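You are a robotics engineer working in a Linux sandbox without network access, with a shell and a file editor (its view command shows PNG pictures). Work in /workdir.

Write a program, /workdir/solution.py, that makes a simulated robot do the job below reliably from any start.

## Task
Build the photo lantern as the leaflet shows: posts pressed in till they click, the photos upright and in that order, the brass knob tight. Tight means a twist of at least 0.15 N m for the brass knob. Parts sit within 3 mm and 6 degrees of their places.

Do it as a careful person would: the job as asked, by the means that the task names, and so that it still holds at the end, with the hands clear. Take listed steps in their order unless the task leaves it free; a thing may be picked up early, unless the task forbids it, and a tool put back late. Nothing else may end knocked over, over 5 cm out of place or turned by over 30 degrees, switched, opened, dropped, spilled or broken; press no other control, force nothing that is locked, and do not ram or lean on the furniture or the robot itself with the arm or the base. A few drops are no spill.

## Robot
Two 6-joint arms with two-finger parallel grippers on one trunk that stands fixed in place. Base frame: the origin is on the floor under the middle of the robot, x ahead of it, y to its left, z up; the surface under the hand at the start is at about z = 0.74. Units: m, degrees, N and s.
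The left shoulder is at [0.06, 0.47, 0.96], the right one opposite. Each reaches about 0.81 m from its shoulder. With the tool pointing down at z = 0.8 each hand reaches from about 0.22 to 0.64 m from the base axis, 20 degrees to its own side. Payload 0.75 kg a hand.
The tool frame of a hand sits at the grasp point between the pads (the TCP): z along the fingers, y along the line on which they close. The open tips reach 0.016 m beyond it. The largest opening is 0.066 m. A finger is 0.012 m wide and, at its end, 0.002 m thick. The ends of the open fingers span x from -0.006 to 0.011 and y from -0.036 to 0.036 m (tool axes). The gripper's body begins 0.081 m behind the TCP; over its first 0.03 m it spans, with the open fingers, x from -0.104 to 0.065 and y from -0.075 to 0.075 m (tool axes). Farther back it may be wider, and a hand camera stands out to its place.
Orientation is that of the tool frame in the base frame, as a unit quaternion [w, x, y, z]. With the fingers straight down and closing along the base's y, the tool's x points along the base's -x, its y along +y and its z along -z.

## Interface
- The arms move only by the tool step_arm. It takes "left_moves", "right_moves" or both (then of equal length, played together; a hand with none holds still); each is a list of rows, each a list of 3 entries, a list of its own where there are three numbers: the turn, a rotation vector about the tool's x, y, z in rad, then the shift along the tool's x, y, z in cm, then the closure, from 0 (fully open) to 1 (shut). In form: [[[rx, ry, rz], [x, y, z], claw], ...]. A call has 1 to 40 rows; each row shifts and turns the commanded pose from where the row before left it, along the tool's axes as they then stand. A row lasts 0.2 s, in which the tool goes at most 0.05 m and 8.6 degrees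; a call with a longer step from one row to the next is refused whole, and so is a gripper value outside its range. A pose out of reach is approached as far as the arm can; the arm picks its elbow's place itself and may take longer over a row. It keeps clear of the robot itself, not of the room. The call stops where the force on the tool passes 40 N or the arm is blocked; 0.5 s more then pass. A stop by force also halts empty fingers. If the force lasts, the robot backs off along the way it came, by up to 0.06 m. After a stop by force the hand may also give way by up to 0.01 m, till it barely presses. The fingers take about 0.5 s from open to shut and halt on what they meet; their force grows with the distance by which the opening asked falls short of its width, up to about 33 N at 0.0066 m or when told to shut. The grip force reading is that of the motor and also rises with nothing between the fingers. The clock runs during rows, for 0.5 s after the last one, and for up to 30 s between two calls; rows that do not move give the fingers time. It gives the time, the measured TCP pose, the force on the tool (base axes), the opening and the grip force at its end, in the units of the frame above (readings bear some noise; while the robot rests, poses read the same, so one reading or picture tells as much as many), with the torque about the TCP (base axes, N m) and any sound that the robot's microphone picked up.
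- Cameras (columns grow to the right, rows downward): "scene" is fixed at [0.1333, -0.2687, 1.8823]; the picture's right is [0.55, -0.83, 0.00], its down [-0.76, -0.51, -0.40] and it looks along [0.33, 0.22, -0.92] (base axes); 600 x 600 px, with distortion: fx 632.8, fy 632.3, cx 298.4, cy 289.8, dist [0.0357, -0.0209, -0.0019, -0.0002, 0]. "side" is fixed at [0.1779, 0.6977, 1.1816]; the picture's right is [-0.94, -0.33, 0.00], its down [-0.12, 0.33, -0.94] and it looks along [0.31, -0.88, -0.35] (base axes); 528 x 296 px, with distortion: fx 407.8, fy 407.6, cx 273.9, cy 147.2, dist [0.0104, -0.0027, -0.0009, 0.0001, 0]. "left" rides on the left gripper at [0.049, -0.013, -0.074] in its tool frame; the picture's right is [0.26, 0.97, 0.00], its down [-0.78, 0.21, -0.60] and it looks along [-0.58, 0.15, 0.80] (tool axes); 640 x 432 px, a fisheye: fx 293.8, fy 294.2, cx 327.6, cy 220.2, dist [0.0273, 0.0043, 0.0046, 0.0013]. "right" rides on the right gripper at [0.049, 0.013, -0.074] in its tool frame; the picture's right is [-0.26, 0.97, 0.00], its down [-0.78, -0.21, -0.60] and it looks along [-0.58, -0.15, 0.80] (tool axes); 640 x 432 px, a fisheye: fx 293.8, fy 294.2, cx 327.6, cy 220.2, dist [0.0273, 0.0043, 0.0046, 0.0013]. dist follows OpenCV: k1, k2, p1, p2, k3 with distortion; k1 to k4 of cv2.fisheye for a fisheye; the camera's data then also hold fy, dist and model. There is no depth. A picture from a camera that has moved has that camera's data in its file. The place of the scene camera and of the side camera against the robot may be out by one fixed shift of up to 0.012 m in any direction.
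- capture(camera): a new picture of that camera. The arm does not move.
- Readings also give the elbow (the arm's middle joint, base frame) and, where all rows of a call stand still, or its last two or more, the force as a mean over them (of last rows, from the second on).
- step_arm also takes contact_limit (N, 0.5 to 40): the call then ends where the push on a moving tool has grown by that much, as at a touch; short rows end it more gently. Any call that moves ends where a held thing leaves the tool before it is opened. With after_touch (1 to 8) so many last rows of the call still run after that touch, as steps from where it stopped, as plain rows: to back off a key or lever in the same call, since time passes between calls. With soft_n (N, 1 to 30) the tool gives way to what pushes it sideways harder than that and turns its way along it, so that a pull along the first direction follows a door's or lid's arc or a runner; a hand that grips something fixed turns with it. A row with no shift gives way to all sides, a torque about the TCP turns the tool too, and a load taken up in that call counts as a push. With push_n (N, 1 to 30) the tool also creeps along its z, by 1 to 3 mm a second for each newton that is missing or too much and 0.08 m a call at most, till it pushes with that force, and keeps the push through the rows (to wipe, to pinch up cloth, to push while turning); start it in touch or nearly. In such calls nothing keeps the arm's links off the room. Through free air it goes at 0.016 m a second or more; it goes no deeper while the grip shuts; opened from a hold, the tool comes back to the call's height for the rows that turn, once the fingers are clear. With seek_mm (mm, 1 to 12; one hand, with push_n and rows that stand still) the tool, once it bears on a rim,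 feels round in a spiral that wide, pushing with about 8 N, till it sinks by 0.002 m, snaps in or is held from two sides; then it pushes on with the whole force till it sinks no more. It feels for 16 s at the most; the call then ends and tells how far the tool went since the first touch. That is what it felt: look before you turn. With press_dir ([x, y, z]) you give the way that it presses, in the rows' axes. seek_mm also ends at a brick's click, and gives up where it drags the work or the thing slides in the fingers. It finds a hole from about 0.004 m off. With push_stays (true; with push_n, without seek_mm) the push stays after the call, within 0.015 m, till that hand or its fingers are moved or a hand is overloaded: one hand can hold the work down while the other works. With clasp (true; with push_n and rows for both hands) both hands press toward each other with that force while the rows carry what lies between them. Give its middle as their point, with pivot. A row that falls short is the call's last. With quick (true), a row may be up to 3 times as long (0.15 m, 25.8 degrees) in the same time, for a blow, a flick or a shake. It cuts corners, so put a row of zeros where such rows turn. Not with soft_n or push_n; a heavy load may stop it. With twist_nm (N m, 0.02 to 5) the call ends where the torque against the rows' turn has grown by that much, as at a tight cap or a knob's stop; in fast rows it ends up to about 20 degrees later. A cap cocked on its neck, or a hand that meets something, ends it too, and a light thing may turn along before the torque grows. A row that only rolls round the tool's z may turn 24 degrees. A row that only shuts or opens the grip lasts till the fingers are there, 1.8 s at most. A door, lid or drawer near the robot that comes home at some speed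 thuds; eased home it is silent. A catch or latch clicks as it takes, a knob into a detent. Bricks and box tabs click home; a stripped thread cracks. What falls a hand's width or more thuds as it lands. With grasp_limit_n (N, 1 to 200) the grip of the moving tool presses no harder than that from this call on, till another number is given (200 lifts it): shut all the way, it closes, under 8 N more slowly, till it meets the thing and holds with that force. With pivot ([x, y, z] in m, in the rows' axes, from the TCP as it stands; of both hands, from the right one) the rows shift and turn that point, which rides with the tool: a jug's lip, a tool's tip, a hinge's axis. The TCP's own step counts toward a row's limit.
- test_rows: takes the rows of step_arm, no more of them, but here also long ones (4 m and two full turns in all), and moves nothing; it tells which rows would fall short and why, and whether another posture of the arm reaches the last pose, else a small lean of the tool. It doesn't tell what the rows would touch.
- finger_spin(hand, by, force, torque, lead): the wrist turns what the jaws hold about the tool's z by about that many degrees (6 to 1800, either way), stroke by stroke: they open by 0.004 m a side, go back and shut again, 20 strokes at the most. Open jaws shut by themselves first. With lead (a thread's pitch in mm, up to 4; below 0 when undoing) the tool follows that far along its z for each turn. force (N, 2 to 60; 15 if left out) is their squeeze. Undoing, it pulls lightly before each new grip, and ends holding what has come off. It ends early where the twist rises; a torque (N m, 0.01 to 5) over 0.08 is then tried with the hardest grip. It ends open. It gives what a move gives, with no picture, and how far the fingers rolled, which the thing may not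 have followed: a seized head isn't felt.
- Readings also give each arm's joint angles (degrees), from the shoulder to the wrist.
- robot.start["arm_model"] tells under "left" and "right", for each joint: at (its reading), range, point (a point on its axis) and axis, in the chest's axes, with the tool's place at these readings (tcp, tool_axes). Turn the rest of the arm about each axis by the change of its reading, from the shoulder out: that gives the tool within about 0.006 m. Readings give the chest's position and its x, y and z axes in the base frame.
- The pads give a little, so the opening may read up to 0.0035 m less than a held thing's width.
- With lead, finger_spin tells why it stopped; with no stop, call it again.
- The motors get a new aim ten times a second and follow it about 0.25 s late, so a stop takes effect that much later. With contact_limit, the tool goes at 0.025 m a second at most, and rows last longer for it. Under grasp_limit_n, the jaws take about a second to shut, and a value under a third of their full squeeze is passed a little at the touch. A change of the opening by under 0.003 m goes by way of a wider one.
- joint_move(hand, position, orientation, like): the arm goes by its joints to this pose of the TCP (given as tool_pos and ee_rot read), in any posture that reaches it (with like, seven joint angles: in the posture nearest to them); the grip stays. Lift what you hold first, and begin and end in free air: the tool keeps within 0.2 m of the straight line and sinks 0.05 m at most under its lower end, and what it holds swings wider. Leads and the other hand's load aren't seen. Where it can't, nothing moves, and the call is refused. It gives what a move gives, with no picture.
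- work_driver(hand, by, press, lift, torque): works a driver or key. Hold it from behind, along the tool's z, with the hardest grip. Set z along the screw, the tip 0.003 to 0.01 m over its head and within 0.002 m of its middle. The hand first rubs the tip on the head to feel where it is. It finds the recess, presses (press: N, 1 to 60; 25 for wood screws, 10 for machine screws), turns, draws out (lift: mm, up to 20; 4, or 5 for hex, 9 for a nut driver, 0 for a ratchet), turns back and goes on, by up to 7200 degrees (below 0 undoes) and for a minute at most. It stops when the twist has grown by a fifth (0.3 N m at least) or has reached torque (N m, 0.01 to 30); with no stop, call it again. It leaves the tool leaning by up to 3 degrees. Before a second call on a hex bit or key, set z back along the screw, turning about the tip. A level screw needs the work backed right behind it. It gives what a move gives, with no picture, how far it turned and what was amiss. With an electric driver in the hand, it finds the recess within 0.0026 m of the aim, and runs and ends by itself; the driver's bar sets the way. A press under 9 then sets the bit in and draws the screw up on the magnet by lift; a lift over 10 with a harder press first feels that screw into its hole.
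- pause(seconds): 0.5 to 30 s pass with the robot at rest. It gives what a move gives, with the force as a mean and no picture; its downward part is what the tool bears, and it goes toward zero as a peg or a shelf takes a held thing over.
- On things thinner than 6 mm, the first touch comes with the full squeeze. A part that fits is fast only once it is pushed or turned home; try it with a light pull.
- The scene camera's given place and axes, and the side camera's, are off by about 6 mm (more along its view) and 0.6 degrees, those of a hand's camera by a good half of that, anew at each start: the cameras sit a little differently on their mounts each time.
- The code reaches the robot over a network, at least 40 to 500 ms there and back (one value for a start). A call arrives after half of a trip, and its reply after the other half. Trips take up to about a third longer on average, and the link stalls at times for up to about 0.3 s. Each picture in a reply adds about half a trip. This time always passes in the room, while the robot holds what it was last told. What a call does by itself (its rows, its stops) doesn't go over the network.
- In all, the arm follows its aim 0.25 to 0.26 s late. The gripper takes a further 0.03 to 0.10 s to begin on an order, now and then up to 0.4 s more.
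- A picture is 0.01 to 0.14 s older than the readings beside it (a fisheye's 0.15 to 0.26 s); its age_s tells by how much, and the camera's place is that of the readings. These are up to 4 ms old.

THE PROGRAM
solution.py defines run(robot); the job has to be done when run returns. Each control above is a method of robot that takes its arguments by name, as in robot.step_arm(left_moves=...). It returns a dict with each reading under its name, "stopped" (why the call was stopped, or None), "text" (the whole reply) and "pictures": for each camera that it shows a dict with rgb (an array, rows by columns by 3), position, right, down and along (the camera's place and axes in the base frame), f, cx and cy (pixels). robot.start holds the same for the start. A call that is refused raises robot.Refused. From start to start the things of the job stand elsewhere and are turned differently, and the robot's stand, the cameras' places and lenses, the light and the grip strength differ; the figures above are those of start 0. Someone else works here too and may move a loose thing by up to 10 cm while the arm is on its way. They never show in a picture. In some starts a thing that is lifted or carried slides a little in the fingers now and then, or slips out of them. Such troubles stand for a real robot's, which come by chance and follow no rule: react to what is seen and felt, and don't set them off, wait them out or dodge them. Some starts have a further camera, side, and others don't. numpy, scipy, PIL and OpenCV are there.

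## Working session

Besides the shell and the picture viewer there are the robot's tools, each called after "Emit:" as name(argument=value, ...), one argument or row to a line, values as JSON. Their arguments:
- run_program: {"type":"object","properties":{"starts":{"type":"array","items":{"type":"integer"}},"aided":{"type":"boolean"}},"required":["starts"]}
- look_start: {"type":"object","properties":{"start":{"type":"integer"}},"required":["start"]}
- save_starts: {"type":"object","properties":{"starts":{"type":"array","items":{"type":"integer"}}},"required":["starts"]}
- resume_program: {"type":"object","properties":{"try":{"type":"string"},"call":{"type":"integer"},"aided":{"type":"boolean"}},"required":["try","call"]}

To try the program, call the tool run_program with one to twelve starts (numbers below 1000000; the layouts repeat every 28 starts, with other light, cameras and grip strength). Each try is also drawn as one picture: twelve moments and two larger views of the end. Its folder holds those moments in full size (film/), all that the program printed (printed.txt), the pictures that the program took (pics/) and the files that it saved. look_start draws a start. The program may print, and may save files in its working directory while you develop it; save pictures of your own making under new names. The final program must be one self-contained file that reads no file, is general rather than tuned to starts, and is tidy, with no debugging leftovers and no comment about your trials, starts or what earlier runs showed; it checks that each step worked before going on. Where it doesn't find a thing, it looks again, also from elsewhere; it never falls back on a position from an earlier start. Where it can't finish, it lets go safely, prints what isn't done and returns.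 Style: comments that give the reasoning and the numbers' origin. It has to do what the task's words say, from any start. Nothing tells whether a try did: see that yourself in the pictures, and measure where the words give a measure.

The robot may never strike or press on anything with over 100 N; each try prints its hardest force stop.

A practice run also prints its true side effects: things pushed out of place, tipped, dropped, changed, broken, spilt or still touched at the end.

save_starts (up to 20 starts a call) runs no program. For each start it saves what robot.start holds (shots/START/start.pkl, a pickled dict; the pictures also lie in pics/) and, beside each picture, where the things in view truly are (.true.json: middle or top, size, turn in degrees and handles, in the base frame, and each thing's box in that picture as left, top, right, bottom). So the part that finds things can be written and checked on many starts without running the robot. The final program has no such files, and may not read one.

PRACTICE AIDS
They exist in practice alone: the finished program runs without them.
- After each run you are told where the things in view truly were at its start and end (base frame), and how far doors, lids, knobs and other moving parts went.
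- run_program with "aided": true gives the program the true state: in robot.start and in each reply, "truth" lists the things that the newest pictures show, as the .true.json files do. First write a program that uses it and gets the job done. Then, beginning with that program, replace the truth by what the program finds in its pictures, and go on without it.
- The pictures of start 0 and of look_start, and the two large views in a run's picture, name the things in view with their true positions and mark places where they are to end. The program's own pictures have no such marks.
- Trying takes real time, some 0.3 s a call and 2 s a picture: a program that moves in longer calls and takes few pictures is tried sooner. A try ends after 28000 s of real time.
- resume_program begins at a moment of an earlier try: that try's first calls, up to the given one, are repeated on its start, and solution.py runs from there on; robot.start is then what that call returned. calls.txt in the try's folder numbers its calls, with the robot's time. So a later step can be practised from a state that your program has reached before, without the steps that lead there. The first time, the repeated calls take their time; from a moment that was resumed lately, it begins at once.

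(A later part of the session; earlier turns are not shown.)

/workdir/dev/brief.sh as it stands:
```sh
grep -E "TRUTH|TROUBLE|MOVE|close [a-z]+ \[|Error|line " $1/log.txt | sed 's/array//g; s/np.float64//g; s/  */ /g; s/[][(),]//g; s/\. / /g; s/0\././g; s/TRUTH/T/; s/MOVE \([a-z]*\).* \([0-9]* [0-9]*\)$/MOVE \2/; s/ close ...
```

Emit:
run_program(
  starts=[43,45,101,106,112,116,119,130],
  aided=true,
)

```text
start 43: the program ran to its end; ended at 271 s after 72 calls; force stops 0; side effects: none; picture: runs/035_start43/film.png
truly, at the start (base frame, m): weighted lantern base middle [0.461, -0.047, 0.764], turned 2.0 degrees; flameless votive middle [0.489, 0.261, 0.782], turned -95.0 degrees; spring photo middle [0.442, 0.265, 0.799], turned -90.0 degrees; summer photo middle [0.557, 0.39, 0.799], turned -90.0 degrees; autumn photo middle [0.442, 0.39, 0.799], turned -90.0 degrees; winter photo middle [0.557, 0.265, 0.799], turned -90.0 degrees; roof deck middle [0.336, 0.386, 0.78], turned -135.0 degrees; pitched roof middle [0.343, -0.184, 0.766], turned -170.0 degrees; roof cowl middle [0.277, 0.159, 0.755], turned 88.0 degrees; grooved post middle [0.555, -0.01, 0.812], turned -90.0 degrees; grooved post middle [0.555, -0.07, 0.812], turned -90.0 degrees; grooved post middle [0.555, -0.13, 0.812], turned -90.0 degrees; grooved post middle [0.555, -0.19, 0.812], turned -90.0 degrees; brass knob middle [0.312, 0.06, 0.759], turned -177.0 degrees; yellow baby t-shirt middle [0.504, -0.778, 0.765], its own corners (two of the hem, then the upper outer ends) [[0.459, -0.757, 0.746], [0.491, -0.761, 0.747], [0.442, -0.748, 0.748], [0.534, -0.832, 0.746]], the middle of its top edge [0.511, -0.709, 0.747], 28% lying open; linen basket middle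 [0.495, -0.77, 0.757], turned -90.0 degrees
truly, at the end (base frame, m): weighted lantern base middle [0.461, -0.047, 0.764], turned 2.0 degrees; flameless votive middle [0.489, 0.261, 0.782], turned -95.0 degrees; spring photo middle [0.442, 0.265, 0.799], turned -90.0 degrees; summer photo middle [0.557, 0.39, 0.799], turned -90.0 degrees; autumn photo middle [0.442, 0.39, 0.799], turned -90.0 degrees; winter photo middle [0.557, 0.265, 0.799], turned -90.0 degrees; roof deck middle [0.336, 0.386, 0.78], turned -135.0 degrees; pitched roof middle [0.343, -0.184, 0.766], turned -170.0 degrees; roof cowl middle [0.277, 0.159, 0.755], turned 88.0 degrees; grooved post middle [0.555, -0.01, 0.812], turned -90.0 degrees; grooved post middle [0.555, -0.07, 0.812], turned -90.0 degrees; grooved post middle [0.555, -0.13, 0.812], turned -90.0 degrees; grooved post middle [0.555, -0.19, 0.812], turned -90.0 degrees; brass knob middle [0.344, 0.082, 0.759], turned 103.0 degrees; yellow baby t-shirt middle [0.504, -0.778, 0.765], its own corners (two of the hem, then the upper outer ends) [[0.459, -0.757, 0.746], [0.491, -0.761, 0.747], [0.442, -0.748, 0.748], [0.534, -0.832, 0.746]], the middle of its top edge [0.511, -0.709, 0.747], 28% lying open; linen basket middle [0.495, -0.77, 0.757], turned -90.0 degrees
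bring the base within reach: stopped in row 9 (left hand): the held thing left the tool; the commanded pose is now the measured one
bring the base within reach: the base can't be brought within reach of both hands
bring the base within reach: the base can't be brought within reach of both hands
bring the base within reach: the base can't be brought within reach of both hands
bring the base within reach: the base can't be brought within reach of both hands
bring the base within reach: the base can't be brought within reach of both hands
bring the base within reach: the base can't be brought within reach of both hands
bring the base within reach: the base can't be brought within reach of both hands
bring the base within reach: the base can't be brought within reach of both hands
bring the base within reach: the base can't be brought within reach of both hands
Not done: bring the base within reach, fit the post, fit the post, fit the post, fit the post, fit the votive, fit the green photo, fit the blue photo, fit the orange photo, fit the white photo, fit the deck, fit the roof, fit the cowl, fit the knob, tighten the knob
real 541 cpu 142 MB 368

start 45: the program ran to its end; ended at 1024 s after 397 calls; force stops 0; side effects: none; picture: runs/035_start45/film.png
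truly, at the start (base frame, m): weighted lantern base middle [0.547, -0.027, 0.764], turned 77.0 degrees; flameless votive middle [0.418, -0.118, 0.782], turned 167.0 degrees; spring photo middle [0.492, 0.115, 0.799], turned -90.0 degrees; summer photo middle [0.607, 0.24, 0.799], turned -90.0 degrees; autumn photo middle [0.492, 0.24, 0.799], turned -90.0 degrees; winter photo middle [0.607, 0.115, 0.799], turned -90.0 degrees; roof deck middle [0.363, 0.219, 0.78], turned 97.0 degrees; pitched roof middle [0.346, -0.287, 0.766], turned -176.0 degrees; roof cowl middle [0.483, -0.401, 0.751], turned 126.0 degrees; grooved post middle [0.605, -0.16, 0.812], turned -90.0 degrees; grooved post middle [0.605, -0.22, 0.812], turned -90.0 degrees; grooved post middle [0.605, -0.28, 0.812], turned -90.0 degrees; grooved post middle [0.605, -0.34, 0.812], turned -90.0 degrees; brass knob middle [0.339, -0.091, 0.759], turned -43.0 degrees; lantern project board middle [0.47, -0.035, 0.751], turned -90.0 degrees
truly, at the end (base frame, m): weighted lantern base middle [0.362, 0.018, 0.764], turned 75.0 degrees; flameless votive middle [0.418, -0.118, 0.782], turned 167.0 degrees; spring photo middle [0.491, 0.115, 0.799], turned -90.0 degrees; summer photo middle [0.606, 0.24, 0.799], turned -90.0 degrees; autumn photo middle [0.491, 0.24, 0.799], turned -90.0 degrees; winter photo middle [0.606, 0.115, 0.799], turned -90.0 degrees; roof deck middle [0.363, 0.219, 0.78], turned 97.0 degrees; pitched roof middle [0.346, -0.287, 0.766], turned -176.0 degrees; roof cowl middle [0.483, -0.401, 0.751], turned 126.0 degrees; grooved post middle [0.417, 0.05, 0.828], turned -16.0 degrees; grooved post middle [0.33, 0.074, 0.828], turned 75.0 degrees; grooved post middle [0.394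, -0.037, 0.828], turned -16.0 degrees; grooved post middle [0.447, -0.221, 0.811], turned -60.0 degrees; brass knob middle [0.598, 0.388, 0.75], turned 63.0 degrees; lantern project board middle [0.47, -0.035, 0.751], turned -90.0 degrees; lantern leaflet middle [0.766, -0.042, 0.873], turned -88.0 degrees
fit the post: dropped
fit the post: dropped
fit the post: dropped
fit the post: dropped
real 2001 cpu 407 MB 399

start 101: the program ran to its end; ended at 486 s after 186 calls; force stops 0; side effects: none; picture: runs/035_start101/film.png
truly, at the start (base frame, m): weighted lantern base middle [0.547, -0.027, 0.764], turned 77.0 degrees; flameless votive middle [0.418, -0.118, 0.782], turned 167.0 degrees; spring photo middle [0.492, 0.115, 0.799], turned -90.0 degrees; summer photo middle [0.607, 0.24, 0.799], turned -90.0 degrees; autumn photo middle [0.492, 0.24, 0.799], turned -90.0 degrees; winter photo middle [0.607, 0.115, 0.799], turned -90.0 degrees; roof deck middle [0.363, 0.219, 0.78], turned 97.0 degrees; pitched roof middle [0.346, -0.287, 0.766], turned -176.0 degrees; roof cowl middle [0.483, -0.401, 0.751], turned 126.0 degrees; grooved post middle [0.605, -0.16, 0.812], turned -90.0 degrees; grooved post middle [0.605, -0.22, 0.812], turned -90.0 degrees; grooved post middle [0.605, -0.28, 0.812], turned -90.0 degrees; grooved post middle [0.605, -0.34, 0.812], turned -90.0 degrees; brass knob middle [0.339, -0.091, 0.759], turned -43.0 degrees; yellow baby t-shirt middle [0.553, -0.928, 0.765], its own corners (two of the hem, then the upper outer ends) [[0.509, -0.907, 0.746], [0.541, -0.911, 0.747], [0.491, -0.898, 0.748], [0.584, -0.982, 0.746]], the middle of its top edge [0.561, -0.859, 0.747], 28% lying open; linen basket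 middle [0.545, -0.92, 0.757], turned -90.0 degrees
truly, at the end (base frame, m): weighted lantern base middle [0.365, -0.03, 0.764], turned 74.0 degrees; flameless votive middle [0.345, -0.135, 0.782], turned 167.0 degrees; spring photo middle [0.492, 0.115, 0.799], turned -90.0 degrees; summer photo middle [0.607, 0.24, 0.799], turned -90.0 degrees; autumn photo middle [0.492, 0.24, 0.799], turned -90.0 degrees; winter photo middle [0.607, 0.115, 0.799], turned -90.0 degrees; roof deck middle [0.363, 0.219, 0.78], turned 97.0 degrees; pitched roof middle [0.346, -0.287, 0.766], turned -176.0 degrees; roof cowl middle [0.483, -0.401, 0.751], turned 126.0 degrees; grooved post middle [0.447, 0.081, 0.759], turned -17.0 degrees; grooved post middle [0.605, -0.22, 0.812], turned -90.0 degrees; grooved post middle [0.605, -0.28, 0.812], turned -90.0 degrees; grooved post middle [0.605, -0.34, 0.812], turned -90.0 degrees; brass knob middle [0.493, -0.234, 0.759], turned -42.0 degrees; yellow baby t-shirt middle [0.553, -0.928, 0.765], its own corners (two of the hem, then the upper outer ends) [[0.509, -0.907, 0.746], [0.541, -0.911, 0.747], [0.491, -0.898, 0.748], [0.584, -0.982, 0.746]], the middle of its top edge [0.561, -0.859, 0.747], 28% lying open; linen basket middle [0.545, -0.92, 0.757], turned -90.0 degrees
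fit the post: dropped
fit the post: the post lies the other way up
fit the post: the post lies the other way up
fit the post: the post lies the other way up
fit the post: the post lies the other way up
fit the post: the post lies the other way up
fit the post: the post lies the other way up
fit the post: the post lies the other way up
fit the post: the post lies the other way up
fit the post: the post lies the other way up
Not done: fit the post, fit the post, fit the post, fit the post, fit the votive, fit the green photo, fit the blue photo, fit the orange photo, fit the white photo, fit the deck, fit the roof, fit the cowl, fit the knob, tighten the knob
real 934 cpu 160 MB 375

start 106: the program ran to its end; ended at 1064 s after 261 calls; force stops 0; side effects: pl post1 on the floor; picture: runs/035_start106/film.png
truly, at the start (base frame, m): weighted lantern base middle [0.56, -0.042, 0.764], turned -52.0 degrees; flameless votive middle [0.539, 0.156, 0.782], turned -104.0 degrees; spring photo middle [0.492, 0.115, 0.799], turned -90.0 degrees; summer photo middle [0.607, 0.24, 0.799], turned -90.0 degrees; autumn photo middle [0.492, 0.24, 0.799], turned -90.0 degrees; winter photo middle [0.607, 0.115, 0.799], turned -90.0 degrees; roof deck middle [0.399, 0.253, 0.78], turned -103.0 degrees; pitched roof middle [0.335, -0.111, 0.766], turned -91.0 degrees; roof cowl middle [0.638, -0.434, 0.746], turned 65.0 degrees; grooved post middle [0.605, -0.16, 0.812], turned -90.0 degrees; grooved post middle [0.605, -0.22, 0.812], turned -90.0 degrees; grooved post middle [0.605, -0.28, 0.812], turned -90.0 degrees; grooved post middle [0.605, -0.34, 0.812], turned -90.0 degrees; brass knob middle [0.442, -0.193, 0.759], turned 79.0 degrees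; yellow baby t-shirt middle [0.554, -0.928, 0.765], its own corners (two of the hem, then the upper outer ends) [[0.509, -0.907, 0.746], [0.541, -0.911, 0.747], [0.492, -0.898, 0.748], [0.584, -0.982, 0.746]], the middle of its top edge [0.561, -0.859, 0.747], 28% lying open; linen basket middle [0.545, -0.92, 0.757], turned -90.0 degrees
truly, at the end (base frame, m): weighted lantern base middle [0.362, 0.059, 0.764], turned -82.0 degrees; flameless votive middle [0.539, 0.156, 0.782], turned -104.0 degrees; spring photo middle [0.492, 0.115, 0.799], turned -90.0 degrees; summer photo middle [0.607, 0.241, 0.799], turned -90.0 degrees; autumn photo middle [0.492, 0.24, 0.799], turned -90.0 degrees; winter photo middle [0.607, 0.116, 0.799], turned -90.0 degrees; roof deck middle [0.399, 0.253, 0.78], turned -103.0 degrees; pitched roof middle [0.395, -0.461, 0.757], turned -180.0 degrees; roof cowl middle [0.638, -0.434, 0.746], turned 65.0 degrees; grooved post middle [0.4, 0.11, 0.828], turned -82.0 degrees; grooved post middle [0.003, 0.294, 0.01], turned -8.0 degrees; grooved post middle [0.605, -0.279, 0.812], turned -90.0 degrees; grooved post middle [0.605, -0.339, 0.812], turned -90.0 degrees; brass knob middle [0.442, -0.193, 0.759], turned 79.0 degrees; lantern project board middle [0.47, -0.035, 0.751], turned -90.0 degrees; yellow baby t-shirt middle [0.554, -0.928, 0.765], its own corners (two of the hem, then the upper outer ends) [[0.509, -0.907, 0.746], [0.541, -0.911, 0.747], [0.492, -0.898, 0.748], [0.584, -0.982, 0.746]], the middle of its top edge [0.561, -0.859, 0.747], 28% lying open
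fit the post: dropped
fit the post: the post lies the other way up
fit the post: the post lies the other way up
fit the post: dropped
real 2011 cpu 511 MB 385

start 112: the program ran to its end; ended at 796 s after 359 calls; force stops 0; side effects: none; picture: runs/035_start112/film.png
truly, at the start (base frame, m): weighted lantern base middle [0.547, -0.025, 0.764], turned -47.0 degrees; flameless votive middle [0.59, -0.426, 0.773], turned -114.0 degrees; spring photo middle [0.492, 0.115, 0.799], turned -90.0 degrees; summer photo middle [0.607, 0.24, 0.799], turned -90.0 degrees; autumn photo middle [0.492, 0.24, 0.799], turned -90.0 degrees; winter photo middle [0.607, 0.115, 0.799], turned -90.0 degrees; roof deck middle [0.366, 0.113, 0.78], turned 75.0 degrees; pitched roof middle [0.37, -0.245, 0.766], turned -90.0 degrees; roof cowl middle [0.412, -0.377, 0.755], turned -135.0 degrees; grooved post middle [0.605, -0.16, 0.812], turned -90.0 degrees; grooved post middle [0.605, -0.22, 0.812], turned -90.0 degrees; grooved post middle [0.605, -0.28, 0.812], turned -90.0 degrees; grooved post middle [0.605, -0.34, 0.812], turned -90.0 degrees; brass knob middle [0.39, -0.153, 0.759], turned 114.0 degrees; lantern project board middle [0.47, -0.035, 0.751], turned -90.0 degrees; yellow baby t-shirt middle [0.554, -0.928, 0.765], its own corners (two of the hem, then the upper outer ends) [[0.509, -0.907, 0.746], [0.541, -0.911, 0.747], [0.492, -0.898, 0.748], [0.584, -0.982, 0.746]], the middle of its top edge [0.561, -0.859, 0.747], 28% lying open
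truly, at the end (base frame, m): weighted lantern base middle [0.367, -0.032, 0.764], turned -15.0 degrees; flameless votive middle [0.59, -0.426, 0.773], turned -114.0 degrees; spring photo middle [0.491, 0.115, 0.799], turned -90.0 degrees; summer photo middle [0.606, 0.24, 0.799], turned -90.0 degrees; autumn photo middle [0.491, 0.24, 0.799], turned -90.0 degrees; winter photo middle [0.606, 0.115, 0.799], turned -90.0 degrees; roof deck middle [0.366, 0.113, 0.78], turned 75.0 degrees; pitched roof middle [0.37, -0.245, 0.766], turned -90.0 degrees; roof cowl middle [0.412, -0.377, 0.755], turned -135.0 degrees; grooved post middle [0.422, 0.0, 0.828], turned -16.0 degrees; grooved post middle [0.335, 0.022, 0.828], turned -15.0 degrees; grooved post middle [0.4, -0.087, 0.828], turned -15.0 degrees; grooved post middle [0.312, -0.065, 0.828], turned -104.0 degrees; brass knob middle [0.39, -0.153, 0.759], turned 114.0 degrees; lantern project board middle [0.47, -0.035, 0.751], turned -90.0 degrees
bring the base within reach: stopped in row 31 (right hand): the held thing left the tool; the commanded pose is now the measured one
fit the post: dropped
fit the post: dropped
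fit the post: dropped
fit the post: dropped
real 1661 cpu 252 MB 385

start 116: the program ran to its end; ended at 922 s after 413 calls; force stops 0; side effects: none; picture: runs/035_start116/film.png
truly, at the start (base frame, m): weighted lantern base middle [0.38, -0.016, 0.764], turned 157.0 degrees; flameless votive middle [0.55, -0.131, 0.782], turned -4.0 degrees; spring photo middle [0.485, 0.163, 0.799], turned -89.0 degrees; summer photo middle [0.598, 0.289, 0.799], turned -89.0 degrees; autumn photo middle [0.483, 0.288, 0.799], turned -89.0 degrees; winter photo middle [0.6, 0.164, 0.799], turned -89.0 degrees; roof deck middle [0.343, 0.175, 0.78], turned -7.0 degrees; pitched roof middle [0.368, -0.199, 0.766], turned -89.0 degrees; roof cowl middle [0.587, -0.016, 0.755], turned -175.0 degrees; grooved post middle [0.602, -0.111, 0.812], turned -89.0 degrees; grooved post middle [0.603, -0.17, 0.812], turned -89.0 degrees; grooved post middle [0.604, -0.23, 0.812], turned -89.0 degrees; grooved post middle [0.605, -0.29, 0.812], turned -89.0 degrees; brass knob middle [0.359, -0.304, 0.759], turned 119.0 degrees; lantern project board middle [0.465, 0.012, 0.751], turned -89.0 degrees
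truly, at the end (base frame, m): weighted lantern base middle [0.36, -0.018, 0.764], turned 166.0 degrees; flameless votive middle [0.55, -0.131, 0.782], turned -4.0 degrees; spring photo middle [0.484, 0.163, 0.799], turned -89.0 degrees; summer photo middle [0.596, 0.29, 0.799], turned -89.0 degrees; autumn photo middle [0.481, 0.288, 0.799], turned -89.0 degrees; winter photo middle [0.599, 0.165, 0.799], turned -89.0 degrees; roof deck middle [0.343, 0.175, 0.78], turned -7.0 degrees; pitched roof middle [0.368, -0.199, 0.766], turned -89.0 degrees; roof cowl middle [0.587, -0.016, 0.755], turned -175.0 degrees; grooved post middle [0.414, 0.015, 0.828], turned -15.0 degrees; grooved post middle [0.327, 0.036, 0.828], turned -15.0 degrees; grooved post middle [0.393, -0.073, 0.828], turned -14.0 degrees; grooved post middle [0.305, -0.051, 0.828], turned 76.0 degrees; brass knob middle [0.359, -0.303, 0.759], turned 119.0 degrees; lantern project board middle [0.465, 0.012, 0.751], turned -89.0 degrees
fit the post: dropped
fit the post: dropped
fit the post: dropped
fit the post: dropped
real 1863 cpu 255 MB 384

start 119: the program ran to its end; ended at 1192 s after 299 calls; force stops 0; side effects: none; picture: runs/035_start119/film.png
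truly, at the start (base frame, m): weighted lantern base middle [0.41, 0.006, 0.764], turned -175.0 degrees; flameless votive middle [0.362, -0.152, 0.782], turned -175.0 degrees; spring photo middle [0.442, 0.165, 0.799], turned -90.0 degrees; summer photo middle [0.557, 0.29, 0.799], turned -90.0 degrees; autumn photo middle [0.442, 0.29, 0.799], turned -90.0 degrees; winter photo middle [0.557, 0.165, 0.799], turned -90.0 degrees; roof deck middle [0.339, 0.253, 0.78], turned -151.0 degrees; pitched roof middle [0.349, -0.313, 0.766], turned -112.0 degrees; roof cowl middle [0.279, -0.188, 0.755], turned -28.0 degrees; grooved post middle [0.555, -0.11, 0.812], turned -90.0 degrees; grooved post middle [0.555, -0.17, 0.812], turned -90.0 degrees; grooved post middle [0.555, -0.23, 0.812], turned -90.0 degrees; grooved post middle [0.555, -0.29, 0.812], turned -90.0 degrees; brass knob middle [0.51, -0.38, 0.75], turned -132.0 degrees; lantern project board middle [0.42, 0.015, 0.751], turned -90.0 degrees
truly, at the end (base frame, m): weighted lantern base middle [0.316, 0.0, 0.764], turned 166.0 degrees; flameless votive middle [0.362, -0.152, 0.782], turned -175.0 degrees; spring photo middle [0.442, 0.165, 0.799], turned -90.0 degrees; summer photo middle [0.557, 0.29, 0.799], turned -90.0 degrees; autumn photo middle [0.442, 0.29, 0.799], turned -90.0 degrees; winter photo middle [0.557, 0.165, 0.799], turned -90.0 degrees; roof deck middle [0.339, 0.253, 0.78], turned -151.0 degrees; pitched roof middle [0.349, -0.313, 0.766], turned -112.0 degrees; roof cowl middle [0.279, -0.188, 0.755], turned -29.0 degrees; grooved post middle [0.37, 0.033, 0.828], turned 165.0 degrees; grooved post middle [0.286, 0.13, 0.771], turned 165.0 degrees; grooved post middle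 [0.555, -0.23, 0.812], turned -90.0 degrees; grooved post middle [0.555, -0.29, 0.812], turned -90.0 degrees; brass knob middle [0.51, -0.38, 0.75], turned -132.0 degrees; lantern leaflet middle [0.727, 0.131, 0.873], turned -93.0 degrees; lantern project board middle [0.42, 0.015, 0.751], turned -90.0 degrees
fit the post: dropped
fit the post: dropped
fit the post: the post isn't where it was
fit the post: the fingers didn't close on the post
fit the post: the post isn't where it was
fit the post: the post isn't where it was
real 2331 cpu 620 MB 386

start 130: the program ran to its end; ended at 1088 s after 351 calls; force stops 0; side effects: none; picture: runs/035_start130/film.png
truly, at the start (base frame, m): weighted lantern base middle [0.407, -0.028, 0.764], turned 137.0 degrees; flameless votive middle [0.624, 0.021, 0.782], turned 150.0 degrees; spring photo middle [0.492, 0.115, 0.799], turned -90.0 degrees; summer photo middle [0.607, 0.24, 0.799], turned -90.0 degrees; autumn photo middle [0.492, 0.24, 0.799], turned -90.0 degrees; winter photo middle [0.607, 0.115, 0.799], turned -90.0 degrees; roof deck middle [0.359, 0.133, 0.78], turned 88.0 degrees; pitched roof middle [0.359, -0.293, 0.766], turned 92.0 degrees; roof cowl middle [0.712, -0.364, 0.746], turned -52.0 degrees; grooved post middle [0.605, -0.16, 0.812], turned -90.0 degrees; grooved post middle [0.605, -0.22, 0.812], turned -90.0 degrees; grooved post middle [0.605, -0.28, 0.812], turned -90.0 degrees; grooved post middle [0.605, -0.34, 0.812], turned -90.0 degrees; brass knob middle [0.476, -0.359, 0.759], turned 38.0 degrees; lantern project board middle [0.47, -0.035, 0.751], turned -90.0 degrees
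truly, at the end (base frame, m): weighted lantern base middle [0.367, -0.031, 0.764], turned 166.0 degrees; flameless votive middle [0.624, 0.021, 0.782], turned 150.0 degrees; spring photo middle [0.492, 0.115, 0.799], turned -90.0 degrees; summer photo middle [0.607, 0.24, 0.799], turned -90.0 degrees; autumn photo middle [0.492, 0.24, 0.799], turned -90.0 degrees; winter photo middle [0.607, 0.115, 0.799], turned -90.0 degrees; roof deck middle [0.359, 0.133, 0.78], turned 88.0 degrees; pitched roof middle [0.359, -0.293, 0.766], turned 92.0 degrees; roof cowl middle [0.712, -0.364, 0.746], turned -52.0 degrees; grooved post middle [0.421, 0.003, 0.828], turned -15.0 degrees; grooved post middle [0.334, 0.024, 0.828], turned -14.0 degrees; grooved post middle [0.4, -0.085, 0.828], turned -14.0 degrees; grooved post middle [0.605, -0.34, 0.812], turned -90.0 degrees; brass knob middle [0.476, -0.359, 0.759], turned 38.0 degrees; lantern project board middle [0.47, -0.035, 0.751], turned -90.0 degrees; lantern leaflet middle [0.763, 0.033, 0.873], turned -90.0 degrees
fit the post: dropped
fit the post: dropped
fit the post: dropped
real 2150 cpu 538 MB 384
```

```bash
cd /workdir; echo 43; grep -v "travel" runs/035_start43/log.txt | cut -c1-190 | sed -n 1,75p
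```

```text
43
   found base 0.67 [483. -41. 764.] 0
   found deck 0.53 [360. 392. 780.] 0
   found roof 0.61 [ 364. -177.  766.] 0
   found cowl 0.54 [300. 166. 755.] 0
   found knob 0.26 [334.  69. 759.] 0
   found votive 0.49 [512. 266. 782.] 0
  #4 t20 look r [19.7  5.  -4. ] [-1.4 -0.4 -0.9] 0.66  1.1s
   found knob 0.09 [ 847. -394.  750.] 0
  #7 t27 look l [25.2  5.8  0.6] [ 0.6 -2.8 -0.3] 0.54  1.3s
   found knob 0.32 [335.  69. 759.] 0
  #10 t34 look r [ 4.3 -0.2  4.3] [-0.2  0.8  0.1] 0.57 pos:0.40/53 POS=0.39/53 1.6s
  #13 t41 look l [ 0.4  0.2 -0.6] [ 0.4 -0.1  0. ] 0.50 boa:0.36/684 pos:0.37/62 pos:0.29/43 pos:0.33/36 POS=0.36/60 POS=0.23/48 POS=0.27/44 2.1s
   close up 28.4 ('right', array([510., -78., 898.]), np.float64(19.3))
  #19 t62 look r [ 0.2 -1.2 -0.7] [-0.1  0.3 -0.1] 0.72  1.0s
   close post [577. -64. 810.] {np.float64(0.0): 0.4}
   way up [(0, 1.7), (180, -2.9)]
   close up 7.3 ('right', array([510., -80., 900.]), np.float64(0.1))
  #21 t71 look r [ 0.3  1.  -0.2] [ 0.1 -0.1  0.1] 0.73  0.1s
   close post [577. -64. 810.] {np.float64(0.0): 0.41}
   way up [(0, 1.4), (180, -2.7)]
   found post 0.41 [577. -64. 810.] 0
   close up 22.4 ('right', array([ 545., -169.,  974.]), np.float64(5.2))
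  #24 t86 look r [0.1 0.1 0.1] [-0. -0. -0.] 0.59  0.1s
   close post [ 577. -124.  810.] {np.float64(0.0): 0.47}
   way up [(0, -0.0), (180, -0.3)]
   close up 9.2 ('right', array([ 510., -139.,  898.]), np.float64(0.1))
  #27 t102 look r [-0.2 -0.2 -0. ] [ 0.1 -0.   0. ] 0.71  0.1s
   close post [ 577. -124.  810.] {np.float64(0.0): 0.54}
   way up [(0, 1.4), (180, -2.4)]
   found post 0.54 [ 577. -124.  810.] 0
TAKES {}
SPOT 6.55 (array([339.,  48.]), -14, ['knob'])
   place cost 0.9 2
MOVE knob [334.  67. 749.] [344. 572. 740.] 0 0
TAKE knob ('left', 0) 28
  #31 t147 look l [-3.6  0.6 -0.3] [-0.1  0.  -0. ] 0.66  KNO=0.44/51 1.5s
  #35 t154 look l [ 0.   0.2 -0.2] [0. 0. 0.] 0.64  KNO=0.48/65 1.1s
   width 0.0245
  #40 t162 look l [ 0.3 -0.4  0.8] [-0.  -0.1 -0.1] KNO=0.66/55 0.67  1.1s seen [-0.4 -0.7 -0.2] [-0.   0.1 -0. ]
BRING knob 0.0 0.0
TROUBLE 42 bring the base within reach stopped in row 9 (left hand): the held thing left the tool; the commanded pose is now the measured one 
   close up 5.2 ('left', array([392., 102., 873.]), np.float64(0.1))
  #49 t189 look l [0.6 0.1 0.1] [ 0.1  0.  -0.1] 0.59  1.3s
   close knob [366.  88. 759.] {np.float64(0.0): 0.48}
   way up [(0, 2.0), (180, 8.6)]
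   close up 4.8 ('left', array([343., 154., 850.]), np.float64(0.2))
  #52 t199 look l [-0.8 -0.  -0.2] [-0.1  0.1 -0. ] 0.56 pos:0.39/77 POS=0.41/78 1.3s
   close knob [367.  87. 761.] {np.float64(0.0): 0.5}
   way up [(0, 2.0), (180, 10.0)]
   found knob 0.5 [367.  87. 758.] 180
TAKES {}
SPOT inf None
TROUBLE 53 bring the base within reach the base can't be brought within reach of both hands 
TAKES {}
SPOT inf None
TROUBLE 55 bring the base within reach the base can't be brought within reach of both hands 
TAKES {}
SPOT inf None
TROUBLE 57 bring the base within reach the base can't be brought within reach of both hands 
TAKES {}
SPOT inf None
TROUBLE 59 bring the base within reach the base can't be brought within reach of both hands 
TAKES {}
SPOT inf None
TROUBLE 61 bring the base within reach the base can't be brought within reach of both hands 
TAKES {}
SPOT inf None
TROUBLE 63 bring the base within reach the base can't be brought within reach of both hands 
TAKES {}
SPOT inf None
TROUBLE 65 bring the base within reach the base can't be brought within reach of both hands 
TAKES {}
SPOT inf None
TROUBLE 67 bring the base within reach the base can't be brought within reach of both hands 
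TAKES {}
```

```bash
cd /workdir; echo 101; grep -v "travel" runs/035_start101/log.txt | cut -c1-170 | grep -A42 "TROUBLE DROP"; echo 106;  grep "way up\|TROUBLE\|MOVE\|TRUTH" runs/035_start106/log.txt | cut -c1-170 | head -30
```

```text
101
TROUBLE DROP 3 48
TROUBLE 107 fit the post dropped 
   close up 7.7 ('left', array([426.,  60., 868.]), np.float64(0.1))
  #114 t282 look l [ 3.1 -0.6  1.4] [0.3 0.1 0. ] 0.61  1.4s
   close post [452.  70. 759.] {np.float64(90.0): 0.6}
   way up [(90, 4.7), (90, -3.6)]
   close up 9.5 ('left', array([395.,  37., 852.]), np.float64(2.1))
  #117 t300 look l [0.5 0.1 0.6] [-0.2  0.2  0.1] 0.66  1.3s
   close post [452.  70. 759.] {np.float64(90.0): 0.58}
   way up [(90, 5.9), (90, -2.3)]
   found post 0.58 [452.  70. 759.] 90
TRUTH post ([0.447, 0.081, 0.759], 90) [452.  70. 759.] 90 False
   tipping cost 17.7
MOVE post [439.  25. 759.] [ 452. -119.  759.] 90 90
TAKE post ('right', 125) 118
   way up [(90, -2.4), (90, -4.1)]
  #121 t337 look r [ 0.1 -0.4 -0.8] [ 0.  0. -0.] 0.58  POS=0.60/143 1.2s
   way up [(90, -12.5), (90, -5.5)]
  #124 t343 look r [0.  0.5 0. ] [ 0.  -0.1 -0. ] 0.57  POS=0.45/169 1.2s
TROUBLE 125 fit the post the post lies the other way up 
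TRUTH post ([0.447, 0.081, 0.759], 90) [454.  77. 759.] 90 False
   tipping cost 1.4
MOVE post [468. 123. 759.] [ 613. -167.  763.] 90 0
TAKE post ('right', 65) 128
   way up [(90, -4.7), (90, -0.0)]
  #130 t353 look r [0.4 0.6 0.7] [ 0.1 -0.1  0. ] 0.58  POS=0.54/196 1.1s
TROUBLE 131 fit the post the post lies the other way up 
TRUTH post ([0.447, 0.081, 0.759], 90) [453.  71. 758.] 90 False
   tipping cost 17.8
MOVE post [439.  25. 758.] [ 452. -119.  759.] 90 90
TAKE post ('right', 125) 133
   way up [(90, -1.9), (90, -3.9)]
  #135 t367 look r [ 0.3 -0.4  0.5] [ 0.1  0.  -0.1] 0.58  POS=0.61/138 1.3s
   way up [(90, -11.4), (90, -5.4)]
  #138 t373 look r [-0.3  0.5 -0.3] [-0.  -0.1  0.1] 0.58  POS=0.47/187 1.2s
TROUBLE 139 fit the post the post lies the other way up 
TRUTH post ([0.447, 0.081, 0.759], 90) [455.  78. 758.] 90 False
   tipping cost 1.4
MOVE post [468. 123. 759.] [ 613. -167.  763.] 90 0
TAKE post ('right', 65) 142
   way up [(91, -4.5), (89, 1.7)]
  #144 t384 look r [-0.1  0.2  0.2] [0.  0.1 0.1] 0.60  POS=0.57/202 1.3s
TROUBLE 145 fit the post the post lies the other way up 
106
MOVE roof [344. -96. 749.] [ 402. -445.  740.] 0 0
TROUBLE DROP 1 125
TROUBLE 82 fit the post dropped 
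   way up [(0, 2.6), (180, -4.3)]
   way up [(0, 2.0), (180, -5.5)]
TRUTH post ([0.517, -0.012, 0.811], 0) [527.   2. 809.] 0 False
   way up [(0, 1.7), (180, -3.1)]
   way up [(0, 2.8), (180, 5.8)]
TROUBLE 101 fit the post the post lies the other way up 
TRUTH post ([0.517, -0.012, 0.811], 0) [527.   1. 816.] 180 False
MOVE post [527.   1. 863.] [428. -70. 759.] 180 90
   way up [(180, -1.1), (0, 5.6)]
TROUBLE 108 fit the post the post lies the other way up 
TRUTH post ([0.517, -0.012, 0.811], 0) [527.   1. 809.] 0 False
   way up [(0, 1.6), (180, -4.4)]
   way up [(0, 3.8), (180, -5.3)]
MOVE DONE 0 392
TROUBLE DROP 4 45
TROUBLE 164 fit the post dropped 
   way up [(0, -1.1), (180, -0.3)]
   way up [(0, -4.8), (180, -7.6)]
   way up [(90, -1.3), (90, -1.6)]
   way up [(90, -1.5), (90, -2.7)]
   way up [(90, -2.5), (90, -0.9)]
   way up [(90, -4.6), (90, -1.6)]
   way up [(90, -0.0), (90, -0.7)]
   way up [(90, 0.6), (90, -0.7)]
   way up [(90, -2.2), (90, -9.5)]
   way up [(90, 0.7), (90, 0.1)]
   way up [(90, -0.0), (90, -0.0)]
```

```bash
cd /workdir; for s in 45 112 116 130; do echo == $s; grep "way up\|TROUBLE\|MOVE" runs/035_start$s/log.txt | sed 's/   way up //; s/[][()]//g' | cut -c1-70 | tr '\n' ';' | sed 's/  */ /g; s/TROUBLE/\nT/g'; echo; done; echo 119; grep -v "travel\|way up\|sink\|settled" runs/035_start119/log.txt | grep -A200 "MOVE DONE" | grep -A60 "TROUBLE DROP" | sed 's/np.float64//g' | cut -c1-150; cat dev/fal.py | head -12
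```

```text
== 45
MOVE knob 336. -85. 749. 593. 395. 740. 0 0;
T DROP 2 79;
T 89 fit the post dropped ;0, 1.9, 180, -7.8;0, 2.3, 180, -8.0;0, 3.2, 180, -5.0;0, 5.7, 180, -11.2;MOVE DONE 0 314;
T DROP 2 176;
T 155 fit the post dropped ;82, -1.0, 98, -0.4;80, 8.4, 100, -2.2;90, -1.1, 90, -0.4;1, -4.0, 179, -0.3;79, 4.5, 101, -2.1;79, 9.0, 101, -2.4;MOVE post 562. -169. 761. 442. -154. 759. 79 90;79, -0.0, 101, -1.6;79, 0.0, 101, -2.5;90, 0.0, 90, -0.4;MOVE post 442. -155. 759. 602. -214. 763. 90 0;90, 0.4, 90, -2.6;91, 0.9, 89, 0.0;0, 0.9, 180, -2.2;0, 3.6, 180, -2.8;0, 6.8, 180, -9.5;MOVE DONE 1 630;18, -0.4, 162, -1.4;17, -3.7, 163, -6.1;12, 0.5, 168, -2.4;12, 2.3, 168, -3.0;12, 0.6, 168, -4.7;12, 2.8, 168, -7.3;
T DROP 3 45;
T 302 fit the post dropped ;90, -1.7, 90, -0.8;1, -2.9, 179, -3.2;90, -2.8, 90, -4.0;90, -6.8, 90, -4.2;90, -0.6, 90, -0.1;90, -3.2, 90, -8.3;10, -0.7, 170, -5.2;9, -1.6, 171, -3.6;11, 1.6, 169, -0.2;10, 1.3, 170, -8.7;MOVE DONE 2 954;
T DROP 2 85;
T 386 fit the post dropped ;0, 0.5, 180, -1.1;0, 2.3, 180, -6.0;
== 112

T 25 bring the base within reach stopped in row 31 right hand: t;
T DROP 3 46;
T 71 fit the post dropped ;0, 0.3, 180, -2.2;0, 1.7, 180, -4.4;0, 3.8, 180, -3.5;0, 1.3, 180, -10.8;MOVE DONE 0 300;
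T DROP 1 88;
T 136 fit the post dropped ;0, -0.3, 180, -3.5;0, 2.1, 180, -9.3;0, 3.2, 180, -5.3;0, 6.5, 180, -12.2;MOVE DONE 1 427;
T DROP 0 29;
T 200 fit the post dropped ;0, -0.5, 180, -2.4;0, -0.8, 180, -5.6;0, 2.0, 180, -3.8;0, 4.8, 180, -12.4;MOVE DONE 2 555;
T DROP 4 44;
T 255 fit the post dropped ;101, 0.3, 79, -2.9;103, 4.0, 77, -4.3;MOVE post 314. -119. 762. 393. -502. 750. 103 90;103, 1.2, 77, -2.3;103, -0.7, 77, -1.9;90, -0.2, 90, -1.6;MOVE post 393. -501. 750. 606. -335. 763. 90 0;90, 0.6, 90, -7.4;90, 3.3, 90, -11.1;0, 0.8, 180, -6.3;0, 0.6, 180, -2.5;0, 4.7, 180, -7.1;MOVE DONE 3 796;
== 116

T DROP 2 83;
T 56 fit the post dropped ;90, -3.4, 90, 3.5;90, 6.1, 90, -3.4;MOVE post 456. 22. 758. 423. -434. 750. 90 90;90, 7.1, 90, -2.9;90, 4.4, 90, -6.2;90, 7.1, 90, -3.6;MOVE post 426. -436. 750. 602. -106. 763. 90 0;90, 2.1, 90, -8.4;90, 4.4, 90, -16.8;0, 1.8, 180, 1.6;0, 1.7, 180, -2.3;0, 5.4, 180, -14.8;MOVE DONE 0 381;
T DROP 0 29;
T 187 fit the post dropped ;0, -0.1, 180, -1.7;0, -1.2, 180, -6.5;0, 3.1, 180, -6.7;0, 6.6, 180, -10.2;MOVE DONE 1 528;
T DROP 4 44;
T 244 fit the post dropped ;9, 2.8, 171, -5.0;9, -1.0, 171, -4.9;9, 1.7, 171, -3.4;9, 1.3, 171, -7.3;MOVE DONE 2 669;
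T DROP 0 29;
T 308 fit the post dropped ;80, -3.2, 100, 4.8;104, 8.4, 76, -3.8;MOVE post 618. -286. 773. 423. -434. 750. 104 90;104, 4.8, 76, -3.4;103, 5.9, 77, -3.0;90, 3.4, 90, -4.6;MOVE post 425. -434. 750. 605. -286. 763. 90 0;90, 1.0, 90, -8.6;90, 3.5, 90, -17.5;0, 1.0, 180, -4.7;0, 1.3, 180, -5.6;0, 5.5, 180, -13.7;MOVE DONE 3 922;
== 130

T DROP 3 45;
T 53 fit the post dropped ;0, -0.4, 180, -2.5;0, -0.6, 180, -3.4;0, 1.9, 180, -1.8;0, 4.4, 180, -9.4;MOVE DONE 0 224;
T DROP 4 45;
T 109 fit the post dropped ;0, -0.0, 180, -1.4;0, -0.1, 180, -6.5;90, -2.5, 90, -2.5;90, -3.1, 90, -4.5;90, -0.3, 90, -0.3;90, -3.0, 90, -5.6;90, 0.2, 90, -0.0;89, -6.5, 91, -4.2;0, -0.0, 180, -2.6;90, -3.2, 90, -4.9;89, -3.1, 91, -1.9;0, -1.2, 180, -0.0;179, -9.8, 1, -3.0;0, -1.3, 180, -0.0;0, -3.9, 180, -8.2;75, -1.6, 105, -2.3;2, 1.5, 178, -2.9;0, -0.0, 180, -0.0;4, -0.7, 176, -0.7;0, 2.6, 180, 0.3;16, -1.7, 164, -13.5;0, -0.6, 180, -0.3;0, -4.2, 180, -9.2;0, 2.4, 180, -4.8;0, 0.4, 180, -5.4;0, 2.7, 180, -4.6;0, 4.2, 180, -13.8;MOVE DONE 1 865;
T DROP 1 83;
T 255 fit the post dropped ;80, -4.4, 100, -0.4;110, 6.7, 70, -1.9;MOVE post 596. -222. 785. 396. -169. 759. 110 90;109, 6.7, 71, -4.2;110, 5.2, 70, -4.6;90, 6.6, 90, -5.0;MOVE post 397. -168. 759. 606. -264. 763. 90 0;90, 2.2, 90, -4.8;90, 4.7, 90, -14.6;0, 2.9, 180, -3.6;0, 2.1, 180, -4.5;0, 7.5, 180, -10.4;MOVE DONE 2 1088;
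119
TROUBLE DROP 2 161
TROUBLE 147 fit the post dropped 
   close up 21.9 ('left', array([271.,  90., 992.]), (5.2))
  #154 t409 look l [ 1.1 -1.1 -0.2] [-0.1 -0.2  0. ] 0.63  0.2s
   close post [ 544. -223.  822.] {(90.0): 0.3, (10.0): 0.32}
   close up 7.8 ('right', array([ 481., -257.,  915.]), (0.0))
  #157 t432 look r [0.5 0.3 0. ] [ 0.1 -0.  -0.1] 0.58  0.1s
   close post [ 545. -222.  822.] {(90.0): 0.15, (10.0): 0.19}
   found post 0.19 [ 545. -222.  822.] 7
   close up 6.7 ('right', array([321., -82., 902.]), (0.1))
  #160 t449 look r [ 0.5 -0.3  0. ] [-0.1  0.1  0. ] 0.52  0.2s
   close post [283.  69. 809.] {(0.0): 0.43}
   close up 7.6 ('right', array([319., -84., 901.]), (0.0))
  #162 t459 look r [0.1 1.1 0.1] [0.  0.  0.1] 0.53  0.2s
   close post [283.  69. 809.] {(0.0): 0.43}
   found post 0.43 [283.  69. 809.] 0
TRUTH post ([0.281, 0.047, 0.841], 0) [283.  69. 809.] 0 False
PART post 0.03
TAKE post ('right', 25) 163
  #166 t481 look r [-0.5 -0.1 -0.8] [-0.  -0.   0.1] 0.51 pos:0.28/154 POS=0.31/156 1.5s
TROUBLE 167 fit the post the post isn't where it was 
   close up 21.9 ('left', array([272.,  90., 992.]), (5.2))
  #174 t515 look l [ 0.3 -0.5  0.3] [-0.1 -0.  -0. ] 0.61  0.2s
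   close post [189. -75. 750.] {(80.0): 0.23, (0.0): 0.23, (10.0): 0.26, (90.0): 0.28}
   close up 16.0 ('right', array([ 283., -140.,  890.]), (5.7))
  #177 t540 look r [ 0.6 -0.2  0.4] [-0.1  0.  -0. ] 0.55  0.1s
   close post [380.  49. 809.] {(0.0): 0.22}
   found post 0.22 [380.  49. 816.] 180
   close up 11.6 ('left', array([221., 309., 920.]), (0.1))
  #180 t563 look l [-1.1 -0.5 -0.5] [ 0.1  0.2 -0.1] 0.58  0.1s
   close post [205. 343. 750.] {(90.0): 0.19, (100.0): 0.17}
   close up 9.9 ('left', array([286., 394., 812.]), (2.1))
  #183 t582 look l [-2.7  0.1  0.1] [ 0.  -0.   0.1] 0.68  1.4s
   close post [208. 344. 752.] {(90.0): 0.2}
   found post 0.2 [208. 344. 752.] 89
   close up 11.6 ('right', array([ 218., -306.,  927.]), (0.1))
  #186 t604 look r [-0.4 -0.5 -0.6] [ 0.   0.  -0.1] 0.61  0.1s
   close post [ 200. -500.  800.] {(90.0): 0.17, (0.0): 0.21}
   close up 12.3 ('right', array([ 216., -306.,  927.]), (0.2))
  #188 t618 look r [-0.7 -1.3  1. ] [-0.1  0.2 -0.1] 0.60  0.1s
   close post [ 200. -501.  800.] {(0.0): 0.21, (90.0): 0.19}
   found post 0.21 [ 200. -501.  800.] 1
  #191 t633 look r [-0.1  0.3  0.5] [ 0.  -0.1 -0.1] 0.56  0.1s
   close up 11.8 ('right', array([ 620., -252.,  931.]), (0.1))
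  #194 t648 look r [-1.1 -0.  -0.4] [-0.  -0.2  0.1] 0.43 boa:0.38/515 0.2s
   close post [ 560. -180.  810.] {(0.0): 0.05}
   found post 0.05 [ 560. -180.  810.] 0
   close up 11.6 ('right', array([ 208., -590.,  927.]), (0.1))
  #197 t668 look r [0.6 0.1 0.5] [ 0.   0.1 -0. ] 0.00  0.0s
   close post [ 193. -467.  801.] {(10.0): 0.11}
   found post 0.11 [ 193. -467.  801.] 5
  #200 t682 look l [ 0.6 -0.5  0.5] [ 0.  -0.   0.1] 0.57  0.1s
  #203 t700 look r [ 0.3  0.1 -0. ] [-0. -0.  0.] 0.52 pos:0.40/63 0.2s
   close up 21.9 ('left', array([235., 129., 975.]), (5.2))
  #206 t715 look l [ 0.2 -0.8  1. ] [-0.2 -0.  -0.1] 0.61  0.2s
   close post [194. -67. 800.] {(0.0): 0.25, (10.0): 0.22}
   close up 8.1 ('right', array([264., -81., 893.]), (0.1))
  #209 t737 look r [0.4 0.  0.9] [-0.  0.  0.] 0.54  0.1s
   close post [277.  77. 809.] {(0.0): 0.31}
   found post 0.31 [277.  77. 816.] 180
   close up 7.6 ('left', array([276., 170., 865.]), (0.1))
"""fal.py RUN PART FROM TO: the finder on all pictures in that span."""
from crop import *
run,name,a,z=sys.argv[1],sys.argv[2],int(sys.argv[3]),int(sys.argv[4])
r=R[run]=Replay(run);out=[]
for n in sorted(r.files):
    if not a<=n<=z: continue
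    cam=r.calls[n][2]['camera']
    b,arm,v=load('%s:%d'%(run,n-1))
    if cam=='scene':
        r.n=min(r.files)-1;v=View(r.capture('scene')['pictures']['scene'],b.scene);v.find_self([b.board],spread(8,.8));r.n=n-1;v=View(r.capture('scene')['pictures']['scene'],v.anchor)
    p=b.parts[int(name)] if name.isdigit() else getattr(b,name);p.source=np.eye(4);p.lost=p.fallen=True;t=time.time()
    f=b.find(v,p,np.eye(4));vis=[]
```

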